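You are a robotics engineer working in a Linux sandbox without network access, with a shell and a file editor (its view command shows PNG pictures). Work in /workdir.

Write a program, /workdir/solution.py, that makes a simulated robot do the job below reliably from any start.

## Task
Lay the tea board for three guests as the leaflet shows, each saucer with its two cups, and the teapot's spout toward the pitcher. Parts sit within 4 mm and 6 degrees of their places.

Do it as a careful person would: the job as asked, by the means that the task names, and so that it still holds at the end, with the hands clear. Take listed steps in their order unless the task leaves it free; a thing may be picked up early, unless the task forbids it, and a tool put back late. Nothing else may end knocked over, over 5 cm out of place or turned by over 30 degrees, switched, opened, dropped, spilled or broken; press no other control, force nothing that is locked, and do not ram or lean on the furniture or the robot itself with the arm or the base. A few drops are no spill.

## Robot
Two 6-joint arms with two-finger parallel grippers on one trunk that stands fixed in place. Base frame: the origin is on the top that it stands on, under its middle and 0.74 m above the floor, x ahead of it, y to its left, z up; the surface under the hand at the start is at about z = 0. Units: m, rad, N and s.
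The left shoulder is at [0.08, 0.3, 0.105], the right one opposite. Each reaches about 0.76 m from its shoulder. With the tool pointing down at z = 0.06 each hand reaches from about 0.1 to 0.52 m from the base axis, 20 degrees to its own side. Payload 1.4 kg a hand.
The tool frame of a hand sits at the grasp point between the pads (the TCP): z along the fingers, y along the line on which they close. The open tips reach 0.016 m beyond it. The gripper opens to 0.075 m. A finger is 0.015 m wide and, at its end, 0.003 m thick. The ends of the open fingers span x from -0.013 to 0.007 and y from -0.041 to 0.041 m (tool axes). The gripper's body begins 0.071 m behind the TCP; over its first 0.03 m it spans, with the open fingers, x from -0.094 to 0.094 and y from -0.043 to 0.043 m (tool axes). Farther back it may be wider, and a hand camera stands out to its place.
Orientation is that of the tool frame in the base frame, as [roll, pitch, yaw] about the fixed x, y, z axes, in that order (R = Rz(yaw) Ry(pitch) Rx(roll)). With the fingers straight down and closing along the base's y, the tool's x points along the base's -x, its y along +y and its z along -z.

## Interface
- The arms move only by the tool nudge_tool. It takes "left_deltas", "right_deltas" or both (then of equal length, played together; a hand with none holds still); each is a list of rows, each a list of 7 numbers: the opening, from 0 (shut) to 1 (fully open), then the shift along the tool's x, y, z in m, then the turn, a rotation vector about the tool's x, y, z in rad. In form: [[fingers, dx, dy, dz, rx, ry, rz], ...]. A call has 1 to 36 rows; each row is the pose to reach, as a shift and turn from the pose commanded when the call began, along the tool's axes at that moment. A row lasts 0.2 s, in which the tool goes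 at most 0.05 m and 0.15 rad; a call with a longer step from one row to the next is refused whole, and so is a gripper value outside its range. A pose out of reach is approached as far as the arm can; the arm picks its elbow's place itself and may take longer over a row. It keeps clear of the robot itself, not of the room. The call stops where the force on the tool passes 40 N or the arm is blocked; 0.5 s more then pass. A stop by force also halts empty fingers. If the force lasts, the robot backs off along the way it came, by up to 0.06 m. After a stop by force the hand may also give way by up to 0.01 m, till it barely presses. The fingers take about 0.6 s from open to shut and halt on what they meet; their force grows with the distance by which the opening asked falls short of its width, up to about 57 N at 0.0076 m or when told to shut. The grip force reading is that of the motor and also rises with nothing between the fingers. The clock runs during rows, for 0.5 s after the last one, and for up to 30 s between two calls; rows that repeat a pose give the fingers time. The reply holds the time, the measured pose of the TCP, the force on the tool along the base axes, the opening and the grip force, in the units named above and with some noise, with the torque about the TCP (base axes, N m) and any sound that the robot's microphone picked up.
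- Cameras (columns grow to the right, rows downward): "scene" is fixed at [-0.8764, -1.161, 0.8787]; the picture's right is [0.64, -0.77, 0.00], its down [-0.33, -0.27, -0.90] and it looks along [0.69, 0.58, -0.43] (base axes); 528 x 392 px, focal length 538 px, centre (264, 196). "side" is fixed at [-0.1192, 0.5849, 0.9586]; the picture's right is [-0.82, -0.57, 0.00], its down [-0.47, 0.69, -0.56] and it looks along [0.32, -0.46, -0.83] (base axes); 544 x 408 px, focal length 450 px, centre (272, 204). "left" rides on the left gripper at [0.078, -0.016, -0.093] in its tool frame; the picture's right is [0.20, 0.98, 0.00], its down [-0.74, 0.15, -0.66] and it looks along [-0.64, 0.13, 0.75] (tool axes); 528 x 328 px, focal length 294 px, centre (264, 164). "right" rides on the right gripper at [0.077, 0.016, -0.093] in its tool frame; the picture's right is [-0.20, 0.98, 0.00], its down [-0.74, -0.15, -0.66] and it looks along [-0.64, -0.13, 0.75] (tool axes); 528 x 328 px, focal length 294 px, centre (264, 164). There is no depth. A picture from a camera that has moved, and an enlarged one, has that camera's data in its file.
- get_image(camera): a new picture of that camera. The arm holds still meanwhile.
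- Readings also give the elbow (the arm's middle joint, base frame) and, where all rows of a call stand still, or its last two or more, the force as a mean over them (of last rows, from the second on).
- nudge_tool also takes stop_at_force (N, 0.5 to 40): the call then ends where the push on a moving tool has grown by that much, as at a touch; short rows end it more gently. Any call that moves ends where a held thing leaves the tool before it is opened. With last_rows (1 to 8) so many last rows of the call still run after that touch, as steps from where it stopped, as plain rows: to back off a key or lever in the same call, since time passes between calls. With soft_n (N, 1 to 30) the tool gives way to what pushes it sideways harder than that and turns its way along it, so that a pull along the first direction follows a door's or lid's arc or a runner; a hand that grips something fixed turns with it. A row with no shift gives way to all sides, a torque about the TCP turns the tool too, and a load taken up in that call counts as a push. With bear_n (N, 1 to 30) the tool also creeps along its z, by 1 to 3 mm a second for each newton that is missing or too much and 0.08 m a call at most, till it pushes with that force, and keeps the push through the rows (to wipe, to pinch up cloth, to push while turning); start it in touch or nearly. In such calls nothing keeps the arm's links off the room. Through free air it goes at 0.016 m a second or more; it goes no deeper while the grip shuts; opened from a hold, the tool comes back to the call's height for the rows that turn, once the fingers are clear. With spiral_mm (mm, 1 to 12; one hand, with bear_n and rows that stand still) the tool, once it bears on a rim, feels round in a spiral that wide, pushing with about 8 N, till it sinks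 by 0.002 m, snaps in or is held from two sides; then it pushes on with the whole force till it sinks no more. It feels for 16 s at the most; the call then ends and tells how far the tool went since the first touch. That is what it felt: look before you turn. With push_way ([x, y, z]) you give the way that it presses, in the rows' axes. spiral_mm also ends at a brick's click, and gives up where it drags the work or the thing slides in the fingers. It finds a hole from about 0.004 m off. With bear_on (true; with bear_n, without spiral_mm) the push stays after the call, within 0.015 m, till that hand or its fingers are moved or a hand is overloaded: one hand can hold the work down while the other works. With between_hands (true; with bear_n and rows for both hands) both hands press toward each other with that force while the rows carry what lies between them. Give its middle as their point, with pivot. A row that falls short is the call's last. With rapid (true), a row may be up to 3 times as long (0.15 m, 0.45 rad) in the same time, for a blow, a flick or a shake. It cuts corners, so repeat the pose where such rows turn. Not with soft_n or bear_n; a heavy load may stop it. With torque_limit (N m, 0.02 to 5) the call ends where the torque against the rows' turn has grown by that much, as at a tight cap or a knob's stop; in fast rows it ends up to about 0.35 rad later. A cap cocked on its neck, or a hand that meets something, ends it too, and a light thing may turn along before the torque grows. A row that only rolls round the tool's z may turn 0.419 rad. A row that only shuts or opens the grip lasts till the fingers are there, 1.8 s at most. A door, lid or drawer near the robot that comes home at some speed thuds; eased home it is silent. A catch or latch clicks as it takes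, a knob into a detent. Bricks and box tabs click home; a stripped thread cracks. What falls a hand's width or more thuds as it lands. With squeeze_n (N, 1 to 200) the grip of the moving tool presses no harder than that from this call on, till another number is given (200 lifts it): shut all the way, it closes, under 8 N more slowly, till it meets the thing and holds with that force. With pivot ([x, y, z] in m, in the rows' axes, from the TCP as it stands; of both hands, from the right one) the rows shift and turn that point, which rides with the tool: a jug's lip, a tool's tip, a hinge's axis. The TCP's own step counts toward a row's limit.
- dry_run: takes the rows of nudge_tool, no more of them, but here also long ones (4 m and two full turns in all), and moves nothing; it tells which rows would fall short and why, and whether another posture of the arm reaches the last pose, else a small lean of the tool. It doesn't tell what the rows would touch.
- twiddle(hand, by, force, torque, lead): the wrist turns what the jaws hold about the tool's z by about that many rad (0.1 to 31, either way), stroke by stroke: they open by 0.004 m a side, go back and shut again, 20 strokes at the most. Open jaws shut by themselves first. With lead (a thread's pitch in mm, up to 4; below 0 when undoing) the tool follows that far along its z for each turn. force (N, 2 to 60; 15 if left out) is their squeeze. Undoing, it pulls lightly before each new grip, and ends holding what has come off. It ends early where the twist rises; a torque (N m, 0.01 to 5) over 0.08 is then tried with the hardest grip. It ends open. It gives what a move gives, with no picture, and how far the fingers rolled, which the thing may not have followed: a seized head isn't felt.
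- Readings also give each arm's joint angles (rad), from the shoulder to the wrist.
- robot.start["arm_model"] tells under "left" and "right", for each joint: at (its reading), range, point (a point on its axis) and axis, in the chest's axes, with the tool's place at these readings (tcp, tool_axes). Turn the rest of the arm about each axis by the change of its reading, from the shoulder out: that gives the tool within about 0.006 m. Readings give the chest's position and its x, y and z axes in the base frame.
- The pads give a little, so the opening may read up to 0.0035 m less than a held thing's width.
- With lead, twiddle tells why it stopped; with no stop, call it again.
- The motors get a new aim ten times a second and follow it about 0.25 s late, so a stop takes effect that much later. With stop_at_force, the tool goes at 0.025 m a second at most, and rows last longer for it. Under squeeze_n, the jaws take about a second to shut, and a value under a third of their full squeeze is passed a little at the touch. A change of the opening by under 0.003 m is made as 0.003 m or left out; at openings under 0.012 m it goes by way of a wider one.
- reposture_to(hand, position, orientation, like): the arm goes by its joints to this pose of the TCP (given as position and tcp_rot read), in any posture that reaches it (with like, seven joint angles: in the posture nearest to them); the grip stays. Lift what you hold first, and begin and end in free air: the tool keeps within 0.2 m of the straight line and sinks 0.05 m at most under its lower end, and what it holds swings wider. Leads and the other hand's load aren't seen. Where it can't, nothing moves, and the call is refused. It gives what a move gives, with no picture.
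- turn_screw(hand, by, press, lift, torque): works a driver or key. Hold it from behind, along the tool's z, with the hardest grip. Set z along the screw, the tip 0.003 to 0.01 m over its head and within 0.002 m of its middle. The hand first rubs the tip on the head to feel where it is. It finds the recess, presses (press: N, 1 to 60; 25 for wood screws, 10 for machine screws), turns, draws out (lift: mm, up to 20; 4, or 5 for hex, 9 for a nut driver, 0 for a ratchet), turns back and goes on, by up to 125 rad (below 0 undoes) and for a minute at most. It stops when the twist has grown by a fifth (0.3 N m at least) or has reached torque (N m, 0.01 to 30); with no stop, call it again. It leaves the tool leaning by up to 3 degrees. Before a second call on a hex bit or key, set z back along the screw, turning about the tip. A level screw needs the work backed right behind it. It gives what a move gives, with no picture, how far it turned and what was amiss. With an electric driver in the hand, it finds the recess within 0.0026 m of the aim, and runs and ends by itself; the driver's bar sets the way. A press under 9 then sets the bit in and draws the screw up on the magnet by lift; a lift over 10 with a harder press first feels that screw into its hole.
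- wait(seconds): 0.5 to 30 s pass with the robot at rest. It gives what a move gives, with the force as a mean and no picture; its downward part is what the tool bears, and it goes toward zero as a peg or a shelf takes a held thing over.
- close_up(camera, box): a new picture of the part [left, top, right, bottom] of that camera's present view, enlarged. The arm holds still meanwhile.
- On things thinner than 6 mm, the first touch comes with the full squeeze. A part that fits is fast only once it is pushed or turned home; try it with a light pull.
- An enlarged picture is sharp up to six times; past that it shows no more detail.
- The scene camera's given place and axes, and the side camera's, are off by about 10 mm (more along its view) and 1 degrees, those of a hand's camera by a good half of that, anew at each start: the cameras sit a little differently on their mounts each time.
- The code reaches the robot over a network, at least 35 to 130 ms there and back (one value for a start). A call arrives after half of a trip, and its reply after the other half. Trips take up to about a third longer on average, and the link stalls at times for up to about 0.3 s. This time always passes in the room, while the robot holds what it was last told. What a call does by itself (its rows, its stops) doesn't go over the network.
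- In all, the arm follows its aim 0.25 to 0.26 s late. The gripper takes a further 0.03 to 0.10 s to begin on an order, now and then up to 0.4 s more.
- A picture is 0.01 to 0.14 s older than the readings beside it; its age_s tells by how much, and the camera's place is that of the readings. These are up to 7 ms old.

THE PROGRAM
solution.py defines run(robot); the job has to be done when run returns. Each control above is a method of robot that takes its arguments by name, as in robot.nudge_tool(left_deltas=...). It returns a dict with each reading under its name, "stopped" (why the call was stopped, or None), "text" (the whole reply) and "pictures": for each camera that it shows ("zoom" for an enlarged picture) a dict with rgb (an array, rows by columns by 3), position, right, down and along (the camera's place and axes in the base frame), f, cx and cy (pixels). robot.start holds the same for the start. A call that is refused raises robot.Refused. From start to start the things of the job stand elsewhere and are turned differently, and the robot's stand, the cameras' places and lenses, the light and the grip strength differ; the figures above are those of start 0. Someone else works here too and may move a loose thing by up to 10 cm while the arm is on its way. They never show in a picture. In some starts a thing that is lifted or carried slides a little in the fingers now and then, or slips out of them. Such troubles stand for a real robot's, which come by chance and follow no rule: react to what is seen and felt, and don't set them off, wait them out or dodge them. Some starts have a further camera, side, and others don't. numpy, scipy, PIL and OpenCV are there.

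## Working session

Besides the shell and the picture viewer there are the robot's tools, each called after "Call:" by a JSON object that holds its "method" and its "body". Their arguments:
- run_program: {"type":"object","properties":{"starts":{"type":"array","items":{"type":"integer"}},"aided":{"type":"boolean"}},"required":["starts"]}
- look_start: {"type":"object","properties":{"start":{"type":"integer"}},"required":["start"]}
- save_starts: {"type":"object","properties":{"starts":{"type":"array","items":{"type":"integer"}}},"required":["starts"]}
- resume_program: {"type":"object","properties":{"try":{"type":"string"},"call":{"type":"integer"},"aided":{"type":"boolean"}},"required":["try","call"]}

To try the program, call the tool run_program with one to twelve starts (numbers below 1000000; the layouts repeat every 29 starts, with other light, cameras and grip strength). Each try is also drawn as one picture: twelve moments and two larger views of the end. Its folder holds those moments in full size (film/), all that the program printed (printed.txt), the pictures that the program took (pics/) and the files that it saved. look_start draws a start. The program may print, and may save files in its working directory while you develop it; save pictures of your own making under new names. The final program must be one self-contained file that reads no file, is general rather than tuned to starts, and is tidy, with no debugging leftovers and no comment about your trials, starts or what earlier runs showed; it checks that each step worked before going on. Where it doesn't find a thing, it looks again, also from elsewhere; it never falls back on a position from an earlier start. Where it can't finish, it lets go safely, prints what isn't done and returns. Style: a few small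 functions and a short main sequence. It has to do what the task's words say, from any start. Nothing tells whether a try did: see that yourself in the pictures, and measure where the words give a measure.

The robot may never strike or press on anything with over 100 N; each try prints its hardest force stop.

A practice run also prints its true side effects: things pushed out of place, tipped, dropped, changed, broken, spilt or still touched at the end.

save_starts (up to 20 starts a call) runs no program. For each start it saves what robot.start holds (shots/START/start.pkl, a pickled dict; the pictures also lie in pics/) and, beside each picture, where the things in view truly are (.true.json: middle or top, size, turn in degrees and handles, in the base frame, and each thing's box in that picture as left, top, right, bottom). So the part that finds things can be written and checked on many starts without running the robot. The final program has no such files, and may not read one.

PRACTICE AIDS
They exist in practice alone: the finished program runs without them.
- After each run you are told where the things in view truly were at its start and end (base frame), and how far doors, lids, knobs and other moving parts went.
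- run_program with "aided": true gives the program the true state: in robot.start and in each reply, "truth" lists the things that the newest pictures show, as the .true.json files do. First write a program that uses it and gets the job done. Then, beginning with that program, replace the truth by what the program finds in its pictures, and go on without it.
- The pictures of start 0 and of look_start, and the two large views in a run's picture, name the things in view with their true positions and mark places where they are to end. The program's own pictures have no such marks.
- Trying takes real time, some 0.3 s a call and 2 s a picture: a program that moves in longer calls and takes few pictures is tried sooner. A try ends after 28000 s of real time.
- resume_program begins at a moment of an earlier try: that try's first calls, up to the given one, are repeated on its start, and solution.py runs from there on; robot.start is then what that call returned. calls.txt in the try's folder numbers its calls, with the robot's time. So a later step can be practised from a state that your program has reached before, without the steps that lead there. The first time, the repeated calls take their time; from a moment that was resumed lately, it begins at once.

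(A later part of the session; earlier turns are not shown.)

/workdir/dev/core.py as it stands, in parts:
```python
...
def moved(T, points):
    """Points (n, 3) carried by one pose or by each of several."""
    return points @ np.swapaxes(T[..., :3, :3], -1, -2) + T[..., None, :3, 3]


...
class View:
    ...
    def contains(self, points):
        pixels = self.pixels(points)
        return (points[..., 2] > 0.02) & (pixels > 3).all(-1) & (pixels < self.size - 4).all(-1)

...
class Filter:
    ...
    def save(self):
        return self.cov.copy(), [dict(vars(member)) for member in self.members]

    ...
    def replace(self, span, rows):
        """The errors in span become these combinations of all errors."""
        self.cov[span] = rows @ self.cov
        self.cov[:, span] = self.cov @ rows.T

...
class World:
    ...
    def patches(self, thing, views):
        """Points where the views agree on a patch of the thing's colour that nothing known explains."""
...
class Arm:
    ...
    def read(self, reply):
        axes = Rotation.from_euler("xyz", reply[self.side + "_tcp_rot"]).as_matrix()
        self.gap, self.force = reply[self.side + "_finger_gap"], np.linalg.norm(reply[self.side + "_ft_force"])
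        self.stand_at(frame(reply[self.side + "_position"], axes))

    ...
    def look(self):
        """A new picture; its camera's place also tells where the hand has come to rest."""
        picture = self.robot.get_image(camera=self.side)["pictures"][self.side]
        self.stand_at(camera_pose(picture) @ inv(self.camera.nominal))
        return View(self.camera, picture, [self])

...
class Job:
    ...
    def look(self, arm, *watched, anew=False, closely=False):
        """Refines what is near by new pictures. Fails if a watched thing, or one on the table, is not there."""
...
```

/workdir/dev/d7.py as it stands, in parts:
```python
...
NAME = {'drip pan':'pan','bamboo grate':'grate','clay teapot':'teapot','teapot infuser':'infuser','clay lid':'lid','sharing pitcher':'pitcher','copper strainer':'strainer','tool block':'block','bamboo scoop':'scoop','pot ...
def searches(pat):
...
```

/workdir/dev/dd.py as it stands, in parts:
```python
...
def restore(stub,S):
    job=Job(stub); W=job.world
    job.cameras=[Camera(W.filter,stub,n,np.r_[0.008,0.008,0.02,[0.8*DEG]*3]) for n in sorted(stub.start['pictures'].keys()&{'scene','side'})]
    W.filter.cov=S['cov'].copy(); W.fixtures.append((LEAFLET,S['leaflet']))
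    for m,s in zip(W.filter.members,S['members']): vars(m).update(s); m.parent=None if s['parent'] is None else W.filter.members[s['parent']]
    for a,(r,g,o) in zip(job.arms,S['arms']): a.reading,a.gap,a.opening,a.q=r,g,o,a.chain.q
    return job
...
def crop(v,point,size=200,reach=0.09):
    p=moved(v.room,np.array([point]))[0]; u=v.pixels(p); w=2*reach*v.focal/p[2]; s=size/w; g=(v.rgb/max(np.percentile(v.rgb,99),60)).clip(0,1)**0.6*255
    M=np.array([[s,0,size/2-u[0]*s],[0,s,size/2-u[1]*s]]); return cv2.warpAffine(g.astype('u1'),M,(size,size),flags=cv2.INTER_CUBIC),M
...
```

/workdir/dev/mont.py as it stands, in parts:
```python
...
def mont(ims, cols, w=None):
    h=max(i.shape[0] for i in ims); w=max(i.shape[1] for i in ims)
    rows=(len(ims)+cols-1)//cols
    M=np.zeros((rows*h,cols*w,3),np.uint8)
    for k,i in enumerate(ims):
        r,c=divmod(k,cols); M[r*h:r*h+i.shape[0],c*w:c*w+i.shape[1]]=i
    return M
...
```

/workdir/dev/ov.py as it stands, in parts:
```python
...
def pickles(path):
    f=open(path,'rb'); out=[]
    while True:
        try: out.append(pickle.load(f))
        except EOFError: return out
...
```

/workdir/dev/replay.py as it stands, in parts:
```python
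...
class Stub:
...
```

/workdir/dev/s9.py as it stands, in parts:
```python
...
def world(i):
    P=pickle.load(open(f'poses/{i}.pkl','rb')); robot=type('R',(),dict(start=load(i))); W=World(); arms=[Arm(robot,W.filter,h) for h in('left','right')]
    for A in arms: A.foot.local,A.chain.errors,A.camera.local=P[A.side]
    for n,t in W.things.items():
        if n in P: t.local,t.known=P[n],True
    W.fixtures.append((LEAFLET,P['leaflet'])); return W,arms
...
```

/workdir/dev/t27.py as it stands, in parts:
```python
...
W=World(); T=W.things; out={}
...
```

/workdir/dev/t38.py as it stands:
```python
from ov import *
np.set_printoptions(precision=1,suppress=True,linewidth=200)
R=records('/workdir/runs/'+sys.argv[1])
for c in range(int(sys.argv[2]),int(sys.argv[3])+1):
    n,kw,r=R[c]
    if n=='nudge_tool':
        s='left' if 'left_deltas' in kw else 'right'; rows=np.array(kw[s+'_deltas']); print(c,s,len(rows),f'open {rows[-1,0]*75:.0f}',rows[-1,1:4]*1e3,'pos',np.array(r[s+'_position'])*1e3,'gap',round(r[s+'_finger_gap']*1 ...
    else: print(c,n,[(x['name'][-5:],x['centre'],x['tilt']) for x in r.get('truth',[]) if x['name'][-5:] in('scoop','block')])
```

```bash
cd /workdir/runs; for s in 3000 3001 3003 3004 3005 3006; do echo == $s; grep -e INJECT -e FOUND -e TROUBLE -e SHOVE -e LOST 041_start$s/log.txt | grep -v "injected drop" | cut -c1-130; done
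```

```text
== 3000
[52 106s] INJECT drop pan [349.1 129.4 118.3]
[61 128s] FOUND pan [348.5 128.5  40.2] 0 fallen truth ([0.344, 0.126, 0.041], 0)
[225 328s] INJECT drop lid [437.9 146.  162.2]
[232 342s] FOUND lid [416.1  73.6  39.4] 17 fallen truth ([0.413, 0.071, 0.04], 17)
[278 397s] INJECT drop pitcher [422.8  85.5 151.1]
[286 416s] FOUND pitcher [420.8  87.3  53.4] 0 seat truth ([0.417, 0.082, 0.053], 0)
[296 440s] INJECT drop strainer [ 507.  -120.3  122.6]
[305 458s] FOUND strainer [ 506.7 -120.8    9.5] 0 table truth ([0.502, -0.123, 0.01], 0)
[387 585s] INJECT drop scoop [529.7 300.  126.1]
[394 598s] FOUND scoop [529.5 301.3   6. ] 0 table truth ([0.527, 0.297, 0.006], 90)
[492 760s] INJECT drop green saucer [315.8 315.8 119.6]
[499 777s] FOUND green saucer [316.5 316.7  29.1] 0 seat truth ([0.316, 0.313, 0.029], 0)
== 3001
[170 238s] INJECT drop lid [ 401.3 -363.9  162.3]
[178 256s] FOUND lid [ 402.1 -354.6   16. ] 0 table truth ([0.403, -0.348, 0.016], 0)
[240 328s] INJECT drop strainer [ 511.4 -399.6  119.4]
[247 341s] FOUND strainer [ 505.2 -400.2    9.5] 0 table truth ([0.508, -0.394, 0.01], 0)
[329 463s] INJECT drop scoop [ 419.2 -224.7  198.1]
[344 498s] FOUND scoop [ 455.2 -191.    32.8] 2 fallen truth ([0.458, -0.186, 0.032], 90)
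[504 745s] TROUBLE the green aroma cup is not where it was
[512 761s] INJECT drop green aroma cup [354.2 232.2 113.9]
[520 778s] FOUND green aroma cup [339.5 159.4  15.3] 89 fallen truth ([0.342, 0.163, 0.015], 89)
[541 822s] FOUND green aroma cup [408.2 388.   25. ] 0 table truth ([0.41, 0.391, 0.025], 0)
[576 871s] INJECT drop white aroma cup [331.4  64.4 143.9]
[583 882s] FOUND white aroma cup [295.  105.7  14.9] 91 fallen truth ([0.298, 0.109, 0.015], 89)
[605 935s] FOUND white aroma cup [408.2 381.7  25. ] 0 table truth ([0.411, 0.386, 0.025], 0)
[641 991s] INJECT drop blue aroma cup [500.5 218.5 112.7]
[648 1002s] FOUND blue aroma cup [566.  188.1  12.9] 87 fallen truth None
[650 1010s] TROUBLE the blue aroma cup has to be taken in another way
[652 1015s] TROUBLE the blue aroma cup has to be taken in another way
[675 1058s] FOUND blue aroma cup [402.9 276.2  13.4] 91 fallen truth None
[696 1106s] FOUND blue aroma cup [388.7 170.2  24.9] 0 table truth None
[762 1216s] INJECT drop white tasting cup [ 310.4 -115.6  140.3]
[790 1299s] FOUND white tasting cup [ 314.9 -128.3   52.8] 45 fallen truth ([0.319, -0.123, 0.051], 45)
[812 1356s] FOUND white tasting cup [ 222.7 -344.9   14.8] 0 table truth ([0.225, -0.34, 0.015], 0)
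== 3003
[52 108s] INJECT drop pan [290.1   3.1 123.2]
[61 136s] FOUND pan [289.7   4.9  40.1] 0 fallen truth ([0.294, 0.004, 0.041], 0)
[103 219s] INJECT drop grate [ 465.6 -224.3  121.1]
[111 236s] FOUND grate [ 463.7 -228.     8.8] 0 table truth ([0.469, -0.226, 0.009], 0)
[147 306s] TROUBLE it slipped out of the fingers
[155 324s] FOUND teapot [ 339.9 -264.2   30.3] 0 table truth ([0.345, -0.264, 0.031], 0)
[329 553s] TROUBLE the block is not where it was
[344 595s] FOUND block [ 200.7 -446.8   25. ] 0 table truth ([0.208, -0.445, 0.025], 0)
[383 680s] INJECT drop scoop [524.6  81.5 204.3]
[392 705s] FOUND scoop [530.8  66.    6. ] 0 table truth ([0.535, 0.068, 0.006], 90)
[468 843s] INJECT drop green saucer [314.5 109.9  82.5]
[475 856s] FOUND green saucer [313.2 110.4  34. ] 7 seat truth ([0.319, 0.11, 0.033], 7)
[527 928s] INJECT drop white saucer [329.5 336.3  92. ]
[535 949s] FOUND white saucer [329.9 336.4   7.1] 0 table truth ([0.335, 0.336, 0.008], 0)
[600 1071s] INJECT drop green aroma cup [369.9 187.6 133.9]
[607 1081s] FOUND green aroma cup [406.4 254.3  13.2] 90 fallen truth ([0.411, 0.255, 0.016], 89)
[607 1081s] SHOVE green aroma cup none
[629 1124s] FOUND green aroma cup [361.1 282.8  12.7] 85 fallen truth ([0.368, 0.282, 0.015], 89)
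[636 1147s] FOUND white aroma cup [295.7 234.4  25. ] 0 table truth ([0.302, 0.235, 0.025], 0)
[657 1193s] FOUND green aroma cup [409.2 383.   25. ] 0 table truth ([0.414, 0.383, 0.025], 0)
[726 1293s] INJECT drop blue aroma cup [279.9 -35.2 246.6]
[819 1588s] FOUND blue aroma cup [ 230.9 -118.9   14. ] 91 fallen truth None
[842 1635s] FOUND blue aroma cup [ 222.6 -343.    12.1] 92 fallen truth None
[844 1646s] TROUBLE the blue aroma cup has to be taken in another way
[865 1686s] FOUND blue aroma cup [ 463.  -376.2   25. ] 0 table truth None
== 3004
[191 250s] INJECT drop lid [ 406.5 -319.4  157.3]
[199 270s] FOUND lid [ 405.8 -320.1   41.9] 0 fallen truth ([0.411, -0.318, 0.042], 0)
[352 445s] INJECT drop scoop [ 467.3 -135.4  100.6]
[361 474s] FOUND scoop [ 467.  -135.8    6. ] 0 table truth ([0.473, -0.135, 0.006], 90)
[505 715s] INJECT drop blue saucer [231.8  79.8 236.7]
[514 739s] FOUND blue saucer [229.4  78.2   7. ] 0 table truth None
[616 925s] INJECT drop blue aroma cup [ 294.3 -255.4  152.3]
[623 940s] FOUND blue aroma cup [ 315.4 -285.3   43.2] 93 fallen truth None
[625 948s] TROUBLE the blue aroma cup has to be taken in another way
[648 1000s] FOUND blue aroma cup [468.8 -24.3  13.1] 87 fallen truth None
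[673 1059s] FOUND blue aroma cup [166.3 137.2  25. ] 0 table truth None
[714 1134s] INJECT drop green tasting cup [ 276.1 -153.2  144.7]
[721 1145s] FOUND green tasting cup [ 263.8 -158.7   49.7] 30 fallen truth ([0.27, -0.157, 0.051], 29)
[743 1193s] FOUND green tasting cup [ 461.2 -373.9   14.7] 0 table truth ([0.466, -0.373, 0.015], 0)
[780 1251s] INJECT drop white tasting cup [388.4 129.8 112. ]
[790 1277s] FOUND white tasting cup [393.9 139.5  14.8] 0 table truth ([0.404, 0.14, 0.015], 0)
== 3005
[53 112s] INJECT drop pan [313.2  12.6 143.3]
[62 140s] FOUND pan [311.7  14.   39.9] 1 fallen truth ([0.316, 0.017, 0.041], 0)
[134 262s] INJECT drop grate [ 332.7 -139.3  135.5]
[142 280s] FOUND grate [ 338.6 -155.    26.1] 24 fallen truth ([0.342, -0.15, 0.027], 25)
[330 515s] TROUBLE it slipped out of the fingers
[339 534s] FOUND strainer [ 490.6 -221.4    9.5] 0 table truth ([0.495, -0.217, 0.01], 0)
[373 589s] INJECT drop block [345.3 159.  153.5]
[382 611s] FOUND block [342.5 159.5  49.4] 1 seat truth ([0.347, 0.163, 0.051], 0)
[418 658s] INJECT drop scoop [369.4 176.6 178.9]
[431 689s] FOUND scoop [387.2 268.2   6. ] 0 table truth ([0.392, 0.272, 0.006], 90)
[453 738s] INJECT drop scoop [330.4 262.8  65.4]
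[461 756s] FOUND scoop [325.5 255.2   8.5] 3 fallen truth ([0.331, 0.259, 0.01], 87)
[550 920s] TROUBLE the green saucer is not where it was
[645 1058s] TROUBLE it slipped out of the fingers
[654 1081s] FOUND blue saucer [440.2 338.9   7.1] 0 table truth None
[719 1202s] INJECT drop white aroma cup [271.   74.8 114.7]
[728 1229s] FOUND white aroma cup [315.9  35.1  43. ] 87 fallen truth ([0.322, 0.039, 0.041], 89)
[728 1229s] SHOVE white aroma cup 1.2 left tip [345.8  10.1  59.9] way [-24.5  20.6]
[749 1304s] FOUND white aroma cup [315.7  34.4  41.6] 88 fallen truth ([0.322, 0.039, 0.041], 89)
[749 1304s] SHOVE white aroma cup 1.2 right tip [338.9  25.9  58.5] way [-20.7   7.5]
[768 1380s] FOUND white aroma cup [313.8  34.7  41.4] 88 fallen truth ([0.321, 0.04, 0.041], 89)
[768 1380s] SHOVE white aroma cup 1.3 right tip [344.6   8.9  57.3] way [-24.5  20.6]
[788 1457s] FOUND white aroma cup [311.6  37.1  42.1] 90 fallen truth ([0.319, 0.042, 0.041], 89)
[811 1506s] FOUND white aroma cup [ 498.4 -298.9   13.6] 93 fallen truth ([0.503, -0.295, 0.015], 89)
[832 1550s] FOUND white aroma cup [ 477.3 -217.5   25. ] 0 table truth ([0.481, -0.213, 0.025], 0)
[948 1720s] INJECT drop green tasting cup [298.6 137.4 203.9]
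[955 1732s] FOUND green tasting cup [297.  136.   47.1] 35 fallen truth ([0.303, 0.141, 0.046], 35)
[955 1732s] SHOVE green tasting cup none
[972 1768s] TROUBLE the green tasting cup is not where it was
[979 1784s] FOUND green tasting cup [371.2 325.8  14.7] 0 table truth ([0.378, 0.329, 0.015], 0)
== 3006
[52 107s] INJECT drop pan [359.8 -19.4 136.3]
[61 133s] FOUND pan [357.  -19.6  40.6] 0 fallen truth ([0.362, -0.025, 0.041], 0)
[148 294s] INJECT drop teapot [466.8   7.4 119.2]
[158 328s] FOUND teapot [500.7  -3.2  34.9] 59 fallen truth ([0.505, -0.009, 0.036], 58)
[158 328s] SHOVE teapot 0.7 left tip [487.6  71.3   8.2] way [  17.7 -100.5]
[176 402s] FOUND teapot [497.  -87.3  35. ] 30 fallen truth ([0.5, -0.092, 0.036], 29)
[192 464s] TROUBLE the teapot is not where it was
[200 496s] FOUND teapot [193.9 -78.6  30.4] 0 table truth ([0.198, -0.081, 0.031], 0)
[247 593s] INJECT drop infuser [  79.5 -111.5  102. ]
[258 626s] FOUND infuser [  78.8 -110.9   24. ] 0 table truth ([0.083, -0.113, 0.024], 0)
[261 646s] TROUBLE the infuser is not where it was
[269 668s] FOUND infuser [ 137.9 -111.9   24. ] 0 table truth ([0.142, -0.114, 0.024], 0)
[337 770s] INJECT drop pitcher [413.4 -25.8  95. ]
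[346 797s] FOUND pitcher [413.3 -25.8  58.4] 2 seat truth ([0.417, -0.033, 0.059], 0)
[348 803s] TROUBLE the brush is not where it was
[413 907s] INJECT drop block [294.4 128.7 114.8]
[420 924s] FOUND block [298.6 127.8  48.2] 6 fallen truth ([0.304, 0.124, 0.05], 6)
[580 1186s] INJECT drop blue saucer [395.6 350.6 199.7]
[587 1200s] FOUND blue saucer [398.4 352.7   7. ] 0 table truth None
```

```bash
cd /workdir/dev; cat ov.py | head -40; ls -t t3*.py | head -3; grep -l searches.pkl *.py
```

```text
"""ov.py run call[r][:thing]... : overlays from looks.pkl, enlarged round a thing"""
import sys,pickle,types; from core import *; from mont import mont,Image; from replay import records,files
def pickles(path):
    f=open(path,'rb'); out=[]
    while True:
        try: out.append(pickle.load(f))
        except EOFError: return out
def looks(run): return {c:l for l in pickles(f'{run}/looks.pkl') for c in range(l['call'],l['last']+1)}
def scene(run,c,l,R):
    W=World(); p=dict(next(iter(R[c][2]['pictures'].values())),rgb=np.array(Image.open(files(run)[c]))[...,:3]); name=R[c][1]['camera']; W.fixtures.append((LEAFLET,l['leaflet']))
    N=types.SimpleNamespace; arms=[N(q=0,gap=g,assume=lambda q:0,screens=lambda gap,L=L,H=H:Arm.screens(N(hand=N(pose=H),foot=N(pose=np.eye(4)),chain=N(links=L)),gap)) for s,(L,H,g) in l['links'].items() if s==name or name in('scene','side')]
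    for n,T in l['poses'].items(): W.things[n].local,W.things[n].known=T,True
    return W,View(N(pose=l['cameras'][name]),p,arms)
def draw(W,v,focus=None,size=640,marks=True):
    back=v.room; c,s=np.zeros(2),size/v.size[0]; h=int(size*v.size[1]/v.size[0])
    if focus:
        t=W.things[focus]; u=v.pixels(moved(back@t.pose,t.shape.skin)); w=np.ptp(u,axis=0).max()*1.25+20; s=size/w; c=(u.min(0)+u.max(0))/2-w/2; h=size
    g=(v.rgb/max(np.percentile(v.rgb,99),60)).clip(0,1)**0.6*255
    im=cv2.warpAffine(g.astype('u1'),np.array([[s,0,-c[0]*s],[0,s,-c[1]*s]]),(size,h),flags=cv2.INTER_CUBIC)
    for t in W.known() if marks else []:
        T=back@t.pose
        if not v.contains(moved(T,t.shape.skin)).any(): continue
        for u in (v.pixels(moved(T,v.edges(t.shape,T,W.screens(v,t))[0]))-c)*s: cv2.circle(im,(int(u[0]*16),int(u[1]*16)),14,(255,255,0) if t.name==focus else (0,255,255),-1,cv2.LINE_AA,4)
    return im
if __name__=='__main__':
    run='/workdir/runs/'+sys.argv[1]; L=looks(run); R=records(run); ims=[]; size=640 if len(sys.argv)<7 else 500
    for a in sys.argv[2:]:
        c,_,f=a.partition(':'); raw=c.endswith('r'); c=min(L,key=lambda k:abs(k-int(c.rstrip('r')))); im=draw(*scene(run,c,L[c],R),f.replace('_',' ') or None,size,marks=not raw); cv2.putText(im,str(c),(5,20),0,.7,(255,0,255),2); ims.append(im)
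    h=max(i.shape[0] for i in ims); ims=[np.pad(i,((0,h-i.shape[0]),(0,0),(0,0))) for i in ims]
    Image.fromarray(mont(ims,2 if len(ims)<5 else 3)).save('a.png')
!! run_program runs ALL (up to 12) starts concurrently; limit = my 2 CPUs / 4 GB. Use 8-10 starts per call.
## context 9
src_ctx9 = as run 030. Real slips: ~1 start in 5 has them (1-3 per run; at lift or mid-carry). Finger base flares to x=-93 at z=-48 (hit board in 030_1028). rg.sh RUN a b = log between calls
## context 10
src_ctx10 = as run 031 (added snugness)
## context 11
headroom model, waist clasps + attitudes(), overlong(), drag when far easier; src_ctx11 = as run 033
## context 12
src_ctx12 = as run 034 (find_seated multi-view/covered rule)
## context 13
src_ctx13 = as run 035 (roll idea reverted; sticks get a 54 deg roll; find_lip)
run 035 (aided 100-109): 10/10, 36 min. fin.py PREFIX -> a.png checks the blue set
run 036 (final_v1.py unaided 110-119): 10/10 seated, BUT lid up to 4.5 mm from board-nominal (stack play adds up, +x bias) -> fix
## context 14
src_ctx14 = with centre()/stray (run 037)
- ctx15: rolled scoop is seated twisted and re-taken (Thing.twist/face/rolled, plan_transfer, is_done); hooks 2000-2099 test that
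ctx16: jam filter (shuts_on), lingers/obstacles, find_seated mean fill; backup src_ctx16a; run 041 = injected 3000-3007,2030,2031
t38.py
t37.py
t36.py
d6.py
d7.py
hooks.py
t16.py
t21.py
t4.py
```

```bash
cd /workdir/runs; grep -v -e STOP -e circle -e "^.*grasp" -e "^.*find " 041_start2031/log.txt | awk '/^\[346 /{f=1} f' | grep -v "twist" | cut -c1-170 | head -50; ls 041_start3007/pics | awk -F_ '$1>455 && $1<490' | tr '\n' ' '; echo; ls 041_start2030/pics | awk -F_ '$1>171 && $1<200' | tr '\n' ' '
```

```text
[346 726s] TROUBLE the scoop has to be taken in another way
      see scoop:198=88<W2.5:52[-1.7  1.7 -1.2 -4.6 -1.3 -6.6]> block:163=70
[349 748s] TROUBLE the scoop has to be taken in another way
      see board:75=91 scoop:195=93<W2.5:52[ 1.7 -0.2 -2.1 -0.4  0.8  5. ]> pan:44=97 block:175=88 btc:127=85
      see board:93=95 scoop:235=82 pan:61=97 block:215=89 btc:132=86
      see board:357/163/194=85/97/83 scoop:140/278/258=89/84/92 pan:114/0/0=94/-/- block:28/255/304=94/92/78 wtc:0/131/191=-/89/93 btc:0/172/0=-/85/-
      see board:396/227/299=86/96/85 scoop:145/276/257=92/85/92 pan:94/0/0=91/-/- block:131/244/277=96/91/83 wtc:0/114/189=-/95/92 btc:0/175/0=-/84/-
[366 783s] lower [ 0.1 -0.1 41.7  0.5  0.2 -0.2] F [ 4.2 -1.8  0.9] gap 11.5 stray [-0.4 -1.1]
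      see board:477/334/379=88/96/86 scoop:97/236/224=90/84/89 pan:66/102/72=89/96/93 block:219/236/268=90/92/80 wtc:0/107/194=-/93/92 btc:0/168/0=-/80/-
[373 790s] down [-0.5 -1.1 -0.8 -0.5 -0.2 -0.4] F [2.8 0.  1. ] gap 11.5 stray [-1.2 -1.5]
      see board:375/401/450=84/96/81 scoop:190/261/237=91/80/95 pan:71/206/139=95/89/90 block:186/234/279=92/91/86 wtc:0/118/189=-/89/90 btc:0/181/164=-/85/88
[378 793s] PLACED scoop [-0.1  0.2 -0.1  0.3  0.   0.6] stray [-0.5 -0.8]
      see scoop:132=83
[380 796s] PLAN scoop 1.5 right tilt 55 55 at [435.3  46.3  23.3] 
      see board:32=97 scoop:140=85 pan:140=66 block:152=75
      see board:47=94 scoop:187=83 pan:174=64<W6:55[ 1.4  5.2 -2.1  0.1  0.7  2.3]> block:187=81
[389 818s] INJECT drop [ 235.4 -222.   125.6]
[392 825s] SEARCH scoop
      see S0:0.53*394 f15:0.58*347
[399 843s] FOUND scoop [ 198.1 -242.1   10.8] 15 fallen truth ([0.197, -0.249, 0.01], 87)
[399 843s] ROLLED -76
      see board:560=79 scoop:214=83<W2.5:46[ 0.8 -2.5  6.3  0.2 -0.4 14.4]> gs:94=72
[401 874s] TROUBLE the scoop has to be taken in another way
      see board:420=90 scoop:187=80 grate:252=88
      see board:379=84 scoop:208=89 grate:234=84
      see scoop:152=97 bs:445=93 gtc:93=91 wtc:110=92 btc:107=83 bac:77=76
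      see scoop:168=91 bs:397=90 gtc:86=85 wtc:55=91 btc:125=82 bac:108=81
[418 908s] ASIDE scoop
      see scoop:230=96 bs:476=77 wtc:98=97 btc:129=94
      see scoop:268=95 bs:518=89 wtc:110=95 btc:41=84
      see board:182/156/183=87/96/82 scoop:151/289/269=86/85/88 pan:29/0/0=87/-/- block:0/248/293=-/92/80 wtc:0/130/190=-/88/91 btc:0/175/30=-/81/90
      see board:257/226/291=83/96/85 scoop:143/292/260=91/83/92 pan:57/0/0=70/-/- block:0/241/278=-/91/80 wtc:0/118/192=-/90/92 btc:0/173/0=-/85/-
[435 931s] lower [ 0.2 -0.6 42.2 -0.4  0.2  0. ] F [ 0.2  0.4 -1.3] gap 11.5 stray [-0.2 -1.1]
      see board:303/328/373=86/96/85 scoop:140/262/236=88/84/90 pan:63/90/69=92/96/91<W6:72/87/85[-1.3 -3.7  1.1 -0.1 -0.3 -1.2]> block:122/238/268=89/93/85 wtc:0/118/194
[442 937s] down [-0.3 -1.   1.8  0.1 -0.9 -0. ] F [ 0.  -0.4  0.9] gap 11.5 stray [-1.5 -1.8]
      see board:245/409/437=86/95/82 scoop:186/261/241=87/83/92 pan:57/209/142=91/90/92 block:0/230/272=-/91/85 wtc:0/115/191=-/90/90 btc:0/181/168=-/83/86
[447 940s] PLACED scoop [-0.2 -0.5 -0.   0.4 -0.  -0.3] stray [-0.5  0. ]
      see scoop:133=86
[449 944s] PLAN scoop 1.2 left tilt 55 55 at [436.1  47.8  23.4] 
      see board:22=96 scoop:130=89 block:151=86 btc:124=84
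      see board:40=99 scoop:188=81 block:170=93 btc:143=85
[457 958s] INJECT drop [294.6 206.7 130.6]
[460 965s] SEARCH scoop
      see S0:0.83*417 f6:0.78*424 f0:0.79*423 f4:0.67*430
[467 983s] FOUND scoop [330.6 219.4   6. ] 0 table truth ([0.33, 0.213, 0.006], 90)
[467 983s] PLAN scoop 3.3 left tilt -5 -5 at [265.1 197.6   6. ] ('spot', array([269.2, 120.6]))
      see board:200=99 scoop:211=92 bs:423=80 wtc:77=94 bac:23=94
      see board:62=94 scoop:215=91 bs:430=85 wtc:67=96 bac:31=95
[474 1012s] route tight 3 3
[475 1018s] INJECT drop [334.8 223.2 123.2]
456_zoom.json 456_zoom.png 458_left.json 458_left.png 459_zoom.json 459_zoom.png 460_zoom.json 460_zoom.png 465_left.json 465_left.png 466_zoom.json 466_zoom.png 467_zoom.json 467_zoom.png 470_left.json 470_left.png 471_zoom.json 471_zoom.png 472_zoom.json 472_zoom.png 475_left.json 475_left.png 477_left.json 477_left.png 482_left.json 482_left.png 487_left.json 487_left.png 489_left.json 489_left.png 
178_left.json 178_left.png 179_zoom.json 179_zoom.png 180_zoom.json 180_zoom.png 184_left.json 184_left.png 185_zoom.json 185_zoom.png 186_zoom.json 186_zoom.png 188_left.json 188_left.png 190_left.json 190_left.png 192_left.json 192_left.png 
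```

```bash
cd /workdir/dev; export OMP_NUM_THREADS=1 OPENBLAS_NUM_THREADS=1; cat t21.py; cat d7.py | head -30; cat replay.py | head -30; grep -v -e STOP -e circle -e "^.*grasp" -e "^.*find " ../runs/041_start2031/log.txt | awk '/^\[475 /{f=1} f' | grep -v -e "twist" -e "see " -e "^ " | cut -c1-170 | head -20; python ov.py 041_start3007 459r 461r 463r 465r
```

```text
from d6 import *
core.note=lambda *a:0
for pat in ('034_start1034','034_start1046'):
  run='/workdir/runs/'+pat
  for s in pickles(run+'/searches.pkl'):
    if s['call'] not in (725,750,146): continue
    stub=Stub(run); R=stub.R; job=restore(stub,s['state']); t=job.world.things[s['name']]; V=[]; W=job.world
    for k in range(s['call']+1,s['call']+10):
        if len(V)==3: break
        if R[k][0]=='nudge_tool':
            for a in job.arms:
                if a.side+'_deltas' in R[k][1]: a.read(R[k][2])
        if R[k][0]=='get_image': stub.k=k-1; V.append({a.side:a for a in job.arms}[R[k][1]['camera']].look())
    for v in V: W.track([v],job.board)
    print(pat,s['call'],t.seen_at[:3,3]*1e3,[p*1e3 for p in W.patches(t,V)],[p*1e3 for p in W.clues(t,V)])
"""identify on drop samples (k<29) and on the searches of runs"""
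from dd import *
NAME = {'drip pan':'pan','bamboo grate':'grate','clay teapot':'teapot','teapot infuser':'infuser','clay lid':'lid','sharing pitcher':'pitcher','copper strainer':'strainer','tool block':'block','bamboo scoop':'scoop','pot brush':'brush'}
def searches(pat):
    for run in sorted(glob.glob('/workdir/runs/'+pat)):
        if not os.path.exists(run+'/searches.pkl'): continue
        seen=set()
        for s in pickles(run+'/searches.pkl'):
            stub=Stub(run); R=stub.R; job=restore(stub,s['state']); t=job.world.things[s['name']]; V=[]; tr=None
            for k in range(s['call']+1,min(s['call']+10,len(R))):
                if R[k][0]=='close_up' or len(V)==3 or (R[k][0]=='nudge_tool' and 'squeeze_n' in R[k][1]): break
                if R[k][0]=='nudge_tool':
                    for a in job.arms:
                        if a.side+'_deltas' in R[k][1]: a.read(R[k][2])
                if R[k][0]=='get_image':
                    stub.k=k-1; V.append({a.side:a for a in job.arms}[R[k][1]['camera']].look()); tr=next((x for x in R[k][2].get('truth',[]) if NAME.get(x['name'],x['name'].replace('oblong ',''))==t.name),tr)
            key=(t.name,tr and tuple(np.round(tr['centre'],2)))
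            if tr: seen.add(key); yield f"{run[-4:]}:{s['call']}",job,t,V,tr
def samples():
    for k in range(1,29):
        job,t,V,F,tr=sample(k); yield k,job,t,V,tr
def note(tag,*a):
    if tag=='fallen': L.append((round((a[1]-.4)*a[2]),('f' if a[0].fallen else 'S')+f'{np.arccos(a[0].up[2].clip(-1,1))/DEG:.0f}'))
def cases():
    import itertools
    return searches(os.environ.get('PAT','038_start2006'))
if __name__=='__main__':
  core.note=note
  part,parts=map(int,sys.argv[1].split('/')); only=sys.argv[2:]
  for n,(k,job,t,V,tr) in enumerate(cases()):
"""Replays a run with its own solution.py (or with core.py + hooks if 'new'), dumping the looks."""
import sys,os,pickle,importlib.util,numpy as np
from PIL import Image
class Done(BaseException): pass
def records(run):
    f=open(f'{run}/rec.pkl','rb'); out=[]
    while True:
        try: out.append(pickle.load(f))
        except EOFError: return out
import functools,glob
@functools.cache
def files(run):
    F=sorted((f for f in glob.glob(f'{run}/pics/*.png') if '/000_' not in f),key=lambda f:int(os.path.basename(f).split('_')[0]))
    return dict(zip([k for k,r in enumerate(records(run)) if r[0] in('get_image','close_up')],F))
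def with_pics(run,k,r):
    for c,p in r.get('pictures',{}).items(): p['rgb']=np.array(Image.open(files(run)[k] if k else f'{run}/pics/000_{c}.png'))[...,:3]
    return r
class Stub:
    class Refused(Exception): pass
    def __init__(s,run,last=None): s.run,s.R,s.k=run,records(run)[:last],0; s.start=with_pics(run,0,s.R[0][2])
    def __getattr__(s,name):
        def call(**kw):
            s.k+=1
            if s.k>=len(s.R) or s.R[s.k][0]!=name: print('replay ends at',s.k,name); raise Done
            r=s.R[s.k][2]; return with_pics(s.run,s.k,dict(r,pictures={c:dict(p) for c,p in r.get('pictures',{}).items()}))
        return call
def module(path):
    spec=importlib.util.spec_from_file_location('sol',path); m=importlib.util.module_from_spec(spec); sys.modules['sol']=m; spec.loader.exec_module(m); return m
if __name__=='__main__':
    run=os.path.abspath(sys.argv[1]); m=module(run+'/solution.py'); stub=Stub(run); f=open(run+'/looks.pkl','wb'); look=m.Job.look
[475 1018s] INJECT drop [334.8 223.2 123.2]
[478 1025s] SEARCH scoop
[484 1041s] FOUND scoop [336.1 279.4   6.1] 1 fallen truth ([0.336, 0.273, 0.006], 90)
[484 1041s] ROLLED -180
[502 1087s] lower [ 0.1 -0.6 42.8  0.   0.1 -0.1] F [ 4.6 -0.3 -0.8] gap 11.2 stray [-0.5 -1.3]
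[511 1098s] down [-0.3 -0.9 -2.9 -0.1 -0.7 -0. ] F [ 1.1  0.8 -0.6] gap 11.2 stray [-1.4 -1.6]
[516 1102s] PLACED scoop [ 0.1  0.  -0.   0.  -0.1 -0.3] stray [-0.7 -0.9]
[518 1137s] TROUBLE the scoop has to be taken in another way
[521 1160s] TROUBLE the scoop has to be taken in another way
TimeoutError: dev limit

[530 1203s] Traceback (most recent call last):
TimeoutError: dev limit

[530 1203s] END real 2126 cpu 445 rss 271
```

View /workdir/dev/a.png

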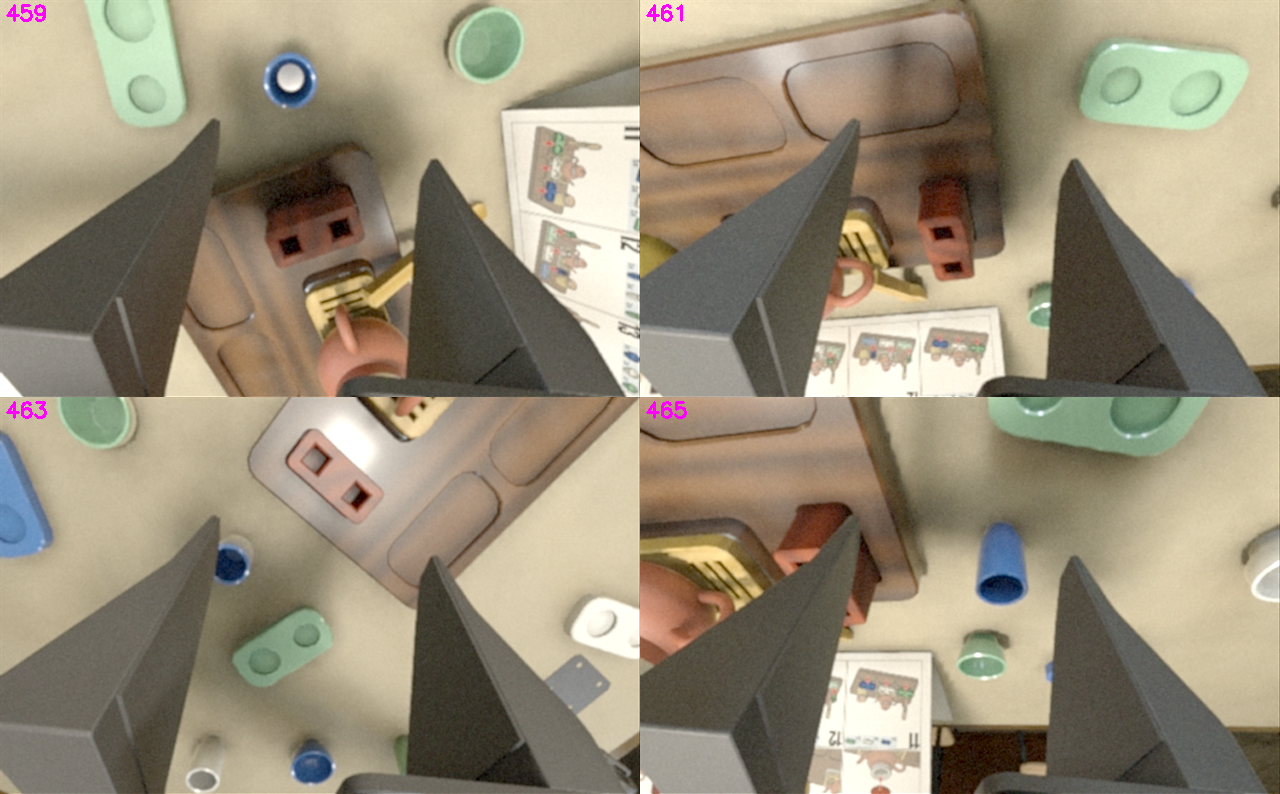

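```bash
cd /workdir/dev; export OMP_NUM_THREADS=1 OPENBLAS_NUM_THREADS=1; cat dd.py | head -30; sed -n 30,60p d7.py; python t38.py 041_start2031 521 530 | cut -c1-200; grep -v -e circle -e "^.*find " ../runs/041_start2031/log.txt | awk '/^\[521 /{f=1} f' | grep -v -e "twist" | cut -c1-200 | head -12;  grep "twist" ../runs/041_start2031/log.txt | grep "^\[52" | sort -k5 -n | head -3; nproc
```

```text
"""drop samples: sample(k) -> job, thing, hand views, fixed views, truth"""
import sys,time,core; from core import *; from replay import *; from ov import pickles,draw; from mont import mont,Image
np.set_printoptions(precision=1,suppress=True,linewidth=190); core.note=lambda *a:0
D=[(run,d) for run in sorted(glob.glob('/workdir/runs/029_start*')) for d in pickles(run+'/drops.pkl')]
STUBS={}
def restore(stub,S):
    job=Job(stub); W=job.world
    job.cameras=[Camera(W.filter,stub,n,np.r_[0.008,0.008,0.02,[0.8*DEG]*3]) for n in sorted(stub.start['pictures'].keys()&{'scene','side'})]
    W.filter.cov=S['cov'].copy(); W.fixtures.append((LEAFLET,S['leaflet']))
    for m,s in zip(W.filter.members,S['members']): vars(m).update(s); m.parent=None if s['parent'] is None else W.filter.members[s['parent']]
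    for a,(r,g,o) in zip(job.arms,S['arms']): a.reading,a.gap,a.opening,a.q=r,g,o,a.chain.q
    return job
def sample(k):
    run,d=D[k]; stub=STUBS.setdefault(run,None) or Stub(run); STUBS[run]=stub; job=restore(stub,d['state']); arms={a.side:a for a in job.arms}; V=[]; F=[]
    for c,name in d['shots']:
        stub.k=c-1
        if name in arms: V.append(arms[name].look())
        else:
            for a,(r,g) in zip(job.arms,d['arms']): a.stand_at(r); a.gap=g
            F.append(next(x for x in job.cameras if x.name==name).close_up(np.array(d['truth']['centre']),0.12,job.arms))
    return job,job.world.things[d['name']],V,F,d['truth']
def crop(v,point,size=200,reach=0.09):
    p=moved(v.room,np.array([point]))[0]; u=v.pixels(p); w=2*reach*v.focal/p[2]; s=size/w; g=(v.rgb/max(np.percentile(v.rgb,99),60)).clip(0,1)**0.6*255
    M=np.array([[s,0,size/2-u[0]*s],[0,s,size/2-u[1]*s]]); return cv2.warpAffine(g.astype('u1'),M,(size,size),flags=cv2.INTER_CUBIC),M
if __name__=='__main__':
    ims=[]
    for k in map(int,sys.argv[1:]):
        job,t,V,F,tr=sample(k); print(k,t.name,tr['centre'],tr.get('tilt'))
        for v in (V+[V[-1]]*3)[:3]:
            im=crop(v,tr['centre'],210)[0]; cv2.putText(im,str(k),(3,16),0,.6,(255,0,255),2); ims.append(im)
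  for n,(k,job,t,V,tr) in enumerate(cases()):
    if n%parts!=part or only and str(k) not in only: continue
    W=job.world; c=np.array(tr['centre']); t0=time.process_time(); L=[]
    if sum(v.contains(moved(v.room,c[None])).all() for v in V)<2 or c[2]<0: continue
    C=W.clues(t,V); near=[p for p in C if not is_apart(p,[c],0.08)]
    if near: W.identify(t,V,near)
    best={}
    for e,n in sorted(L,reverse=True): best.setdefault(n[0]+str(round(int(n[1:])/30)),f'{n}:{e}')
    tilt=np.arccos(t.pose[2,2].clip(-1,1))/DEG; err=np.linalg.norm(t.middle-c)*1e3
    good=t.known and err<16 and abs(tilt-tr['tilt'])<14
    print('ok ' if good else 'BAD',k,t.name,'truth',tr['tilt'],len(V),'clues',len(C),[np.round((p-c)*1e3).astype(int).tolist() for p in near],t.known and ('f' if t.fallen else 'S')+f'{tilt:.0f} {err:.0f}mm |',*list(best.values())[:3],f'{time.process_time()-t0:.0f}s',flush=True)
521 get_image [('block', [0.416, 0.04, 0.039], 0), ('scoop', [0.434, 0.039, 0.093], 0)]
522 right 26 open 23 [ 186.5  433.9 -596. ] pos [  -9.  -618.7  254.9] gap 23.9 F [ 0.9 -1.9  2.7] 
523 left 24 open 23 [-414.7 -489.4 -297. ] pos [379.1  43.7 136.3] gap 24.1 F [-2.6  2.7 -1.1] 
524 get_image [('block', [0.416, 0.04, 0.039], 0), ('scoop', [0.434, 0.039, 0.093], 0)]
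525 left 3 open 23 [ 5.2 -5.5  4.2] pos [378.1  35.6 130.4] gap 24.1 F [0.3 0.4 1.2] 
526 left 3 open 23 [ 0.4  3.1 32.1] pos [401.6  39.8 108.2] gap 24.1 F [ 0.4 -0.9  0.7] 
527 get_image [('block', [0.416, 0.04, 0.039], 0), ('scoop', [0.434, 0.039, 0.093], 0)]
528 left 3 open 23 [-0.1 -1.3 22.8] pos [417.1  37.8  92.3] gap 24.1 F [-2.4  2.1 -0.4] 
529 left 2 open 0 [0. 0. 0.] pos [417.8  37.2  92.7] gap 11.5 F [-0.9  0.7  1.2] 
530 left 4 open 0 [  0.5   0.1 -53.7] pos [380.1  36.  128.6] gap 11.5 F [ 0.1  0.7 -1.5] 
[521 1160s] TROUBLE the scoop has to be taken in another way
      see board:54=91 scoop:151=92<W2.5:84[ 1.4 -0.7 -1.3  3.1  1.   0.9]> block:166=89 btc:123=87
      see board:74=96 scoop:230=85 pan:42=97 block:191=92 btc:124=83
[528 1200s] grasp [-0.9 -0.8 -1.4  0.1 -0.2 -0.1]
[529 1201s] STOPPED ther.placed for other in self.parts[:self.parts.index(part)]))
    ~~~~~~~~~~~~^^^^^^^^^^^^^^^^^^^^^^^^^^^^^^^^^^^^^^^^^^^^^^^^^^^^^^^^^^^^^^^^^^^^^^^^^^^^^^^^^^
  File "solution.py", line 2213, in advance
    self.carry(thing, move)
    ~~~~~~~~~~^^^^^^^^^^^^^
  File "solution.py", line 2188, in carry
    self.take(thing, move)
    ~~~~~~~~~^^^^^^^^^^^^^
[521 1160s] PLAN scoop 1.2 right tilt 45 45 twist 1 > 1 at [436.4  48.   25.9] 
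[521 1160s] PLAN scoop 1.2 right tilt 45 45 twist 1 > 1 at [436.4  48.   25.9] 
[521 1160s] PLAN scoop 1.4 left tilt 61 60 twist 1 > 1 at [436.4  48.   25.9] 
1
```

```bash
cd /workdir/runs; awk '/^\[457 /{f=1} f' 041_start3007/log.txt | grep -v STOP | cut -c1-150 | grep -v "^ *File" | head -30; awk '/^\[172 /{f=1} f' 041_start2030/log.txt | grep -v STOP | cut -c1-150 | head -24
```

```text
[457 732s] TROUBLE injected drop
[457 732s] SEARCH scoop
      see board:315=77 board:901=82 board:557=84 !scoop:95/42/113=58/25/30
[463 746s] seated? scoop False 95/0.58/0.28 82/0.56/0.00
[477 773s] find scoop 0.00 False False [490.  739.9   4.6]
[477 773s] find scoop -0.02 False False [542.7 731.   11.1]
[477 773s] find scoop -0.13 False False [554.9 739.9   5.7]
[523 918s] find scoop 0.13 False False [192.9 744.3   6.9]
[523 918s] find scoop 0.09 False False [354.1 744.4   5.4]
[523 918s] find scoop -0.29 False False [631.5 741.2   6.6]
[546 995s] find scoop 0.23 False False [526.5 713.2   5.9]
[561 1055s] find scoop 0.25 False False [ -69.1 -144.6    6.3]
[561 1055s] find scoop 0.18 False False [-50.3 -49.6   5.9]
[561 1055s] find scoop 0.12 False False [-72.9 205.9   4.8]
[561 1055s] find scoop 0.07 False False [-68.4  69.2   4.6]
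[561 1055s] find scoop -0.29 False False [-68.6 403.1   3.7]
[566 1091s] find scoop -0.12 False False [ -65.3 -187.1    5.1]
[566 1091s] find scoop -0.17 False False [ -69.4 -243.7    7.8]
[566 1091s] find scoop -0.39 False False [ -69.4 -409.     6.7]
[566 1091s] find scoop -0.41 False False [ -68.3 -528.8    6.7]
[572 1130s] find scoop 0.25 False False [ -70.5 -216.6    5.4]
[572 1130s] find scoop 0.25 False False [ -70.  -151.7    5.8]
[572 1130s] find scoop 0.16 False False [ -71.8 -128.4    6.3]
[572 1130s] find scoop -0.07 False False [-68.4  69.2   4.6]
[572 1130s] find scoop -0.46 False False [-68.6 403.1   3.7]
[643 1327s] find scoop -0.06 False False [ 347.  -546.4    6.5]
[643 1327s] find scoop -0.07 False False [ 227.5 -536.5    4.2]
[645 1352s] find scoop 0.20 False False [ 809.8 -131.4    7. ]
[645 1352s] find scoop 0.16 False False [ 804.  -281.7    9.1]
[645 1352s] find scoop -0.44 False False [ 747.  -554.2    5.6]
[172 311s] INJECT drop [481.8 242.5 132.1]
[175 318s] SEARCH scoop
[181 329s] find scoop 0.40 False False [562.7 319.5   5.9]
[181 329s] find scoop 0.32 True True [566.  327.7   4.7]
[181 329s] find scoop 0.30 True False [283.5 638.    6.5]
[181 329s] find scoop 0.27 True False [801.  397.6   4.5]
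[181 329s] find scoop 0.25 True False [580.7 642.    6.8]
[187 354s] find scoop -0.05 False False [594.8 641.3   7.4]
[187 354s] find scoop -0.24 False False [417.3 649.9   6.8]
[187 354s] find scoop -0.28 False False [411.1 642.6   8.2]
[187 354s] find scoop -0.29 False False [680.6 654.6   6.1]
[187 354s] find scoop -0.58 False False [351.5 650.4   6.1]
[187 354s] find scoop -0.62 False False [511.3 635.6   5. ]
[191 388s] find scoop -0.18 False False [662.7 639.5   6.6]
[195 404s] find scoop -0.05 False False [625.7 642.5   5.5]
[212 472s] find scoop 0.50 False False [572.3 313.3   6.3]
[212 472s] find scoop -0.20 True False [771.1 637.7   6. ]
[212 472s] find scoop -0.29 True False [799.  583.6   4.6]
[212 472s] find scoop -0.37 True False [806.5 497.2   5.7]
[220 506s] find scoop 0.50 False False [572.3 313.3   6.3]
[220 506s] find scoop 0.00 True False [609.5 641.1   6. ]
[220 506s] find scoop -0.25 True False [674.1 642.9   5. ]
[220 506s] find scoop -0.32 True False [805.7 639.2   6.3]
[220 506s] find scoop -0.35 True False [799.  583.6   4.6]
```

```bash
cd /workdir/dev; export OMP_NUM_THREADS=1 OPENBLAS_NUM_THREADS=1; cat > t39.py <<'EOF'
"""t39.py run call [most] : clues and identify over the recorded views of a long search"""
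from d7 import *
import d7
def bank(run,call,most=60):
    run='/workdir/runs/'+run; s=next(s for s in pickles(run+'/searches.pkl') if s['call']==call)
    stub=Stub(run); R=stub.R; job=restore(stub,s['state']); t=job.world.things[s['name']]; V=[]; tr=None
    for k in range(call+1,len(R)):
        if R[k][0]=='close_up' or len(V)==most or (R[k][0]=='nudge_tool' and 'squeeze_n' in R[k][1]): break
        if R[k][0]=='nudge_tool':
            for a in job.arms:
                if a.side+'_deltas' in R[k][1]: a.read(R[k][2])
        if R[k][0]=='get_image':
            stub.k=k-1; V.append({a.side:a for a in job.arms}[R[k][1]['camera']].look()); V[-1].call=k; tr=next((x for x in R[k][2].get('truth',[]) if NAME.get(x['name'],x['name'].replace('oblong ',''))==t.name),tr)
    return job,t,V,tr
if __name__=='__main__':
    job,t,V,tr=bank(sys.argv[1],int(sys.argv[2]),int(sys.argv[3])); W=job.world; c=np.array(tr['centre']); print(tr); ims=[]
    for v in V:
        if v.contains(moved(v.room,c[None])).all():
            P=W.patches(t,[v]); print(v.call,[np.round((p-c)*1e3).astype(int).tolist() for p in P])
            im=crop(v,c,210,.1)[0]; cv2.putText(im,str(v.call),(3,16),0,.6,(255,0,255),2); ims.append(im)
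    Image.fromarray(mont(ims[:24],6)).save(sys.argv[4])
EOF
python t39.py 041_start3007 457 70 a.png; python t39.py 041_start2030 175 20 b.png
```

```text
{'name': 'bamboo scoop', 'centre': [0.496, 0.177, 0.031], 'size': [0.022, 0.012, 0.138], 'yaw': 92.0, 'tilt': 118, 'foot_top_z': [-0.007, 0.068]}
459 [[-37, -15, 1]]
461 [[-1, 6, 0]]
465 [[279, 473, -16], [309, 491, -26], [250, 455, -6]]
484 [[4, -2, 1]]
487 [[22, -45, -11], [-43, 5, 23], [-63, 20, 33]]
489 [[294, 252, 87], [288, 320, 94], [120, 136, 92], [29, 566, -26]]
493 [[14, 573, -26], [3, 524, -16], [-12, 477, -6], [-26, 429, 4]]
505 [[-138, 552, -3], [17, 24, -13], [320, 151, 57], [-38, 553, -5]]
511 [[2, 39, -4], [-197, 547, 0], [4, 560, -20], [-64, 557, -16]]
{'name': 'bamboo scoop', 'centre': [0.554, 0.232, 0.016], 'size': [0.022, 0.012, 0.138], 'yaw': 26.0, 'tilt': 104, 'foot_top_z': [-0.007, 0.039]}
177 [[-23, 54, 14]]
179 [[-19, 16, 14], [205, 380, 3], [140, 343, 29], [115, 328, 39]]
181 [[-19, 34, 14], [-233, 22, 14], [254, 216, -11], [79, 407, -11]]
187 []
203 [[-22, 0, 14], [-163, 45, 14], [245, 315, -11], [216, 299, -1]]
205 [[-6, 12, 16]]
208 [[-8, 10, 16], [-147, 56, 16]]
210 [[-21, -8, 15]]
```

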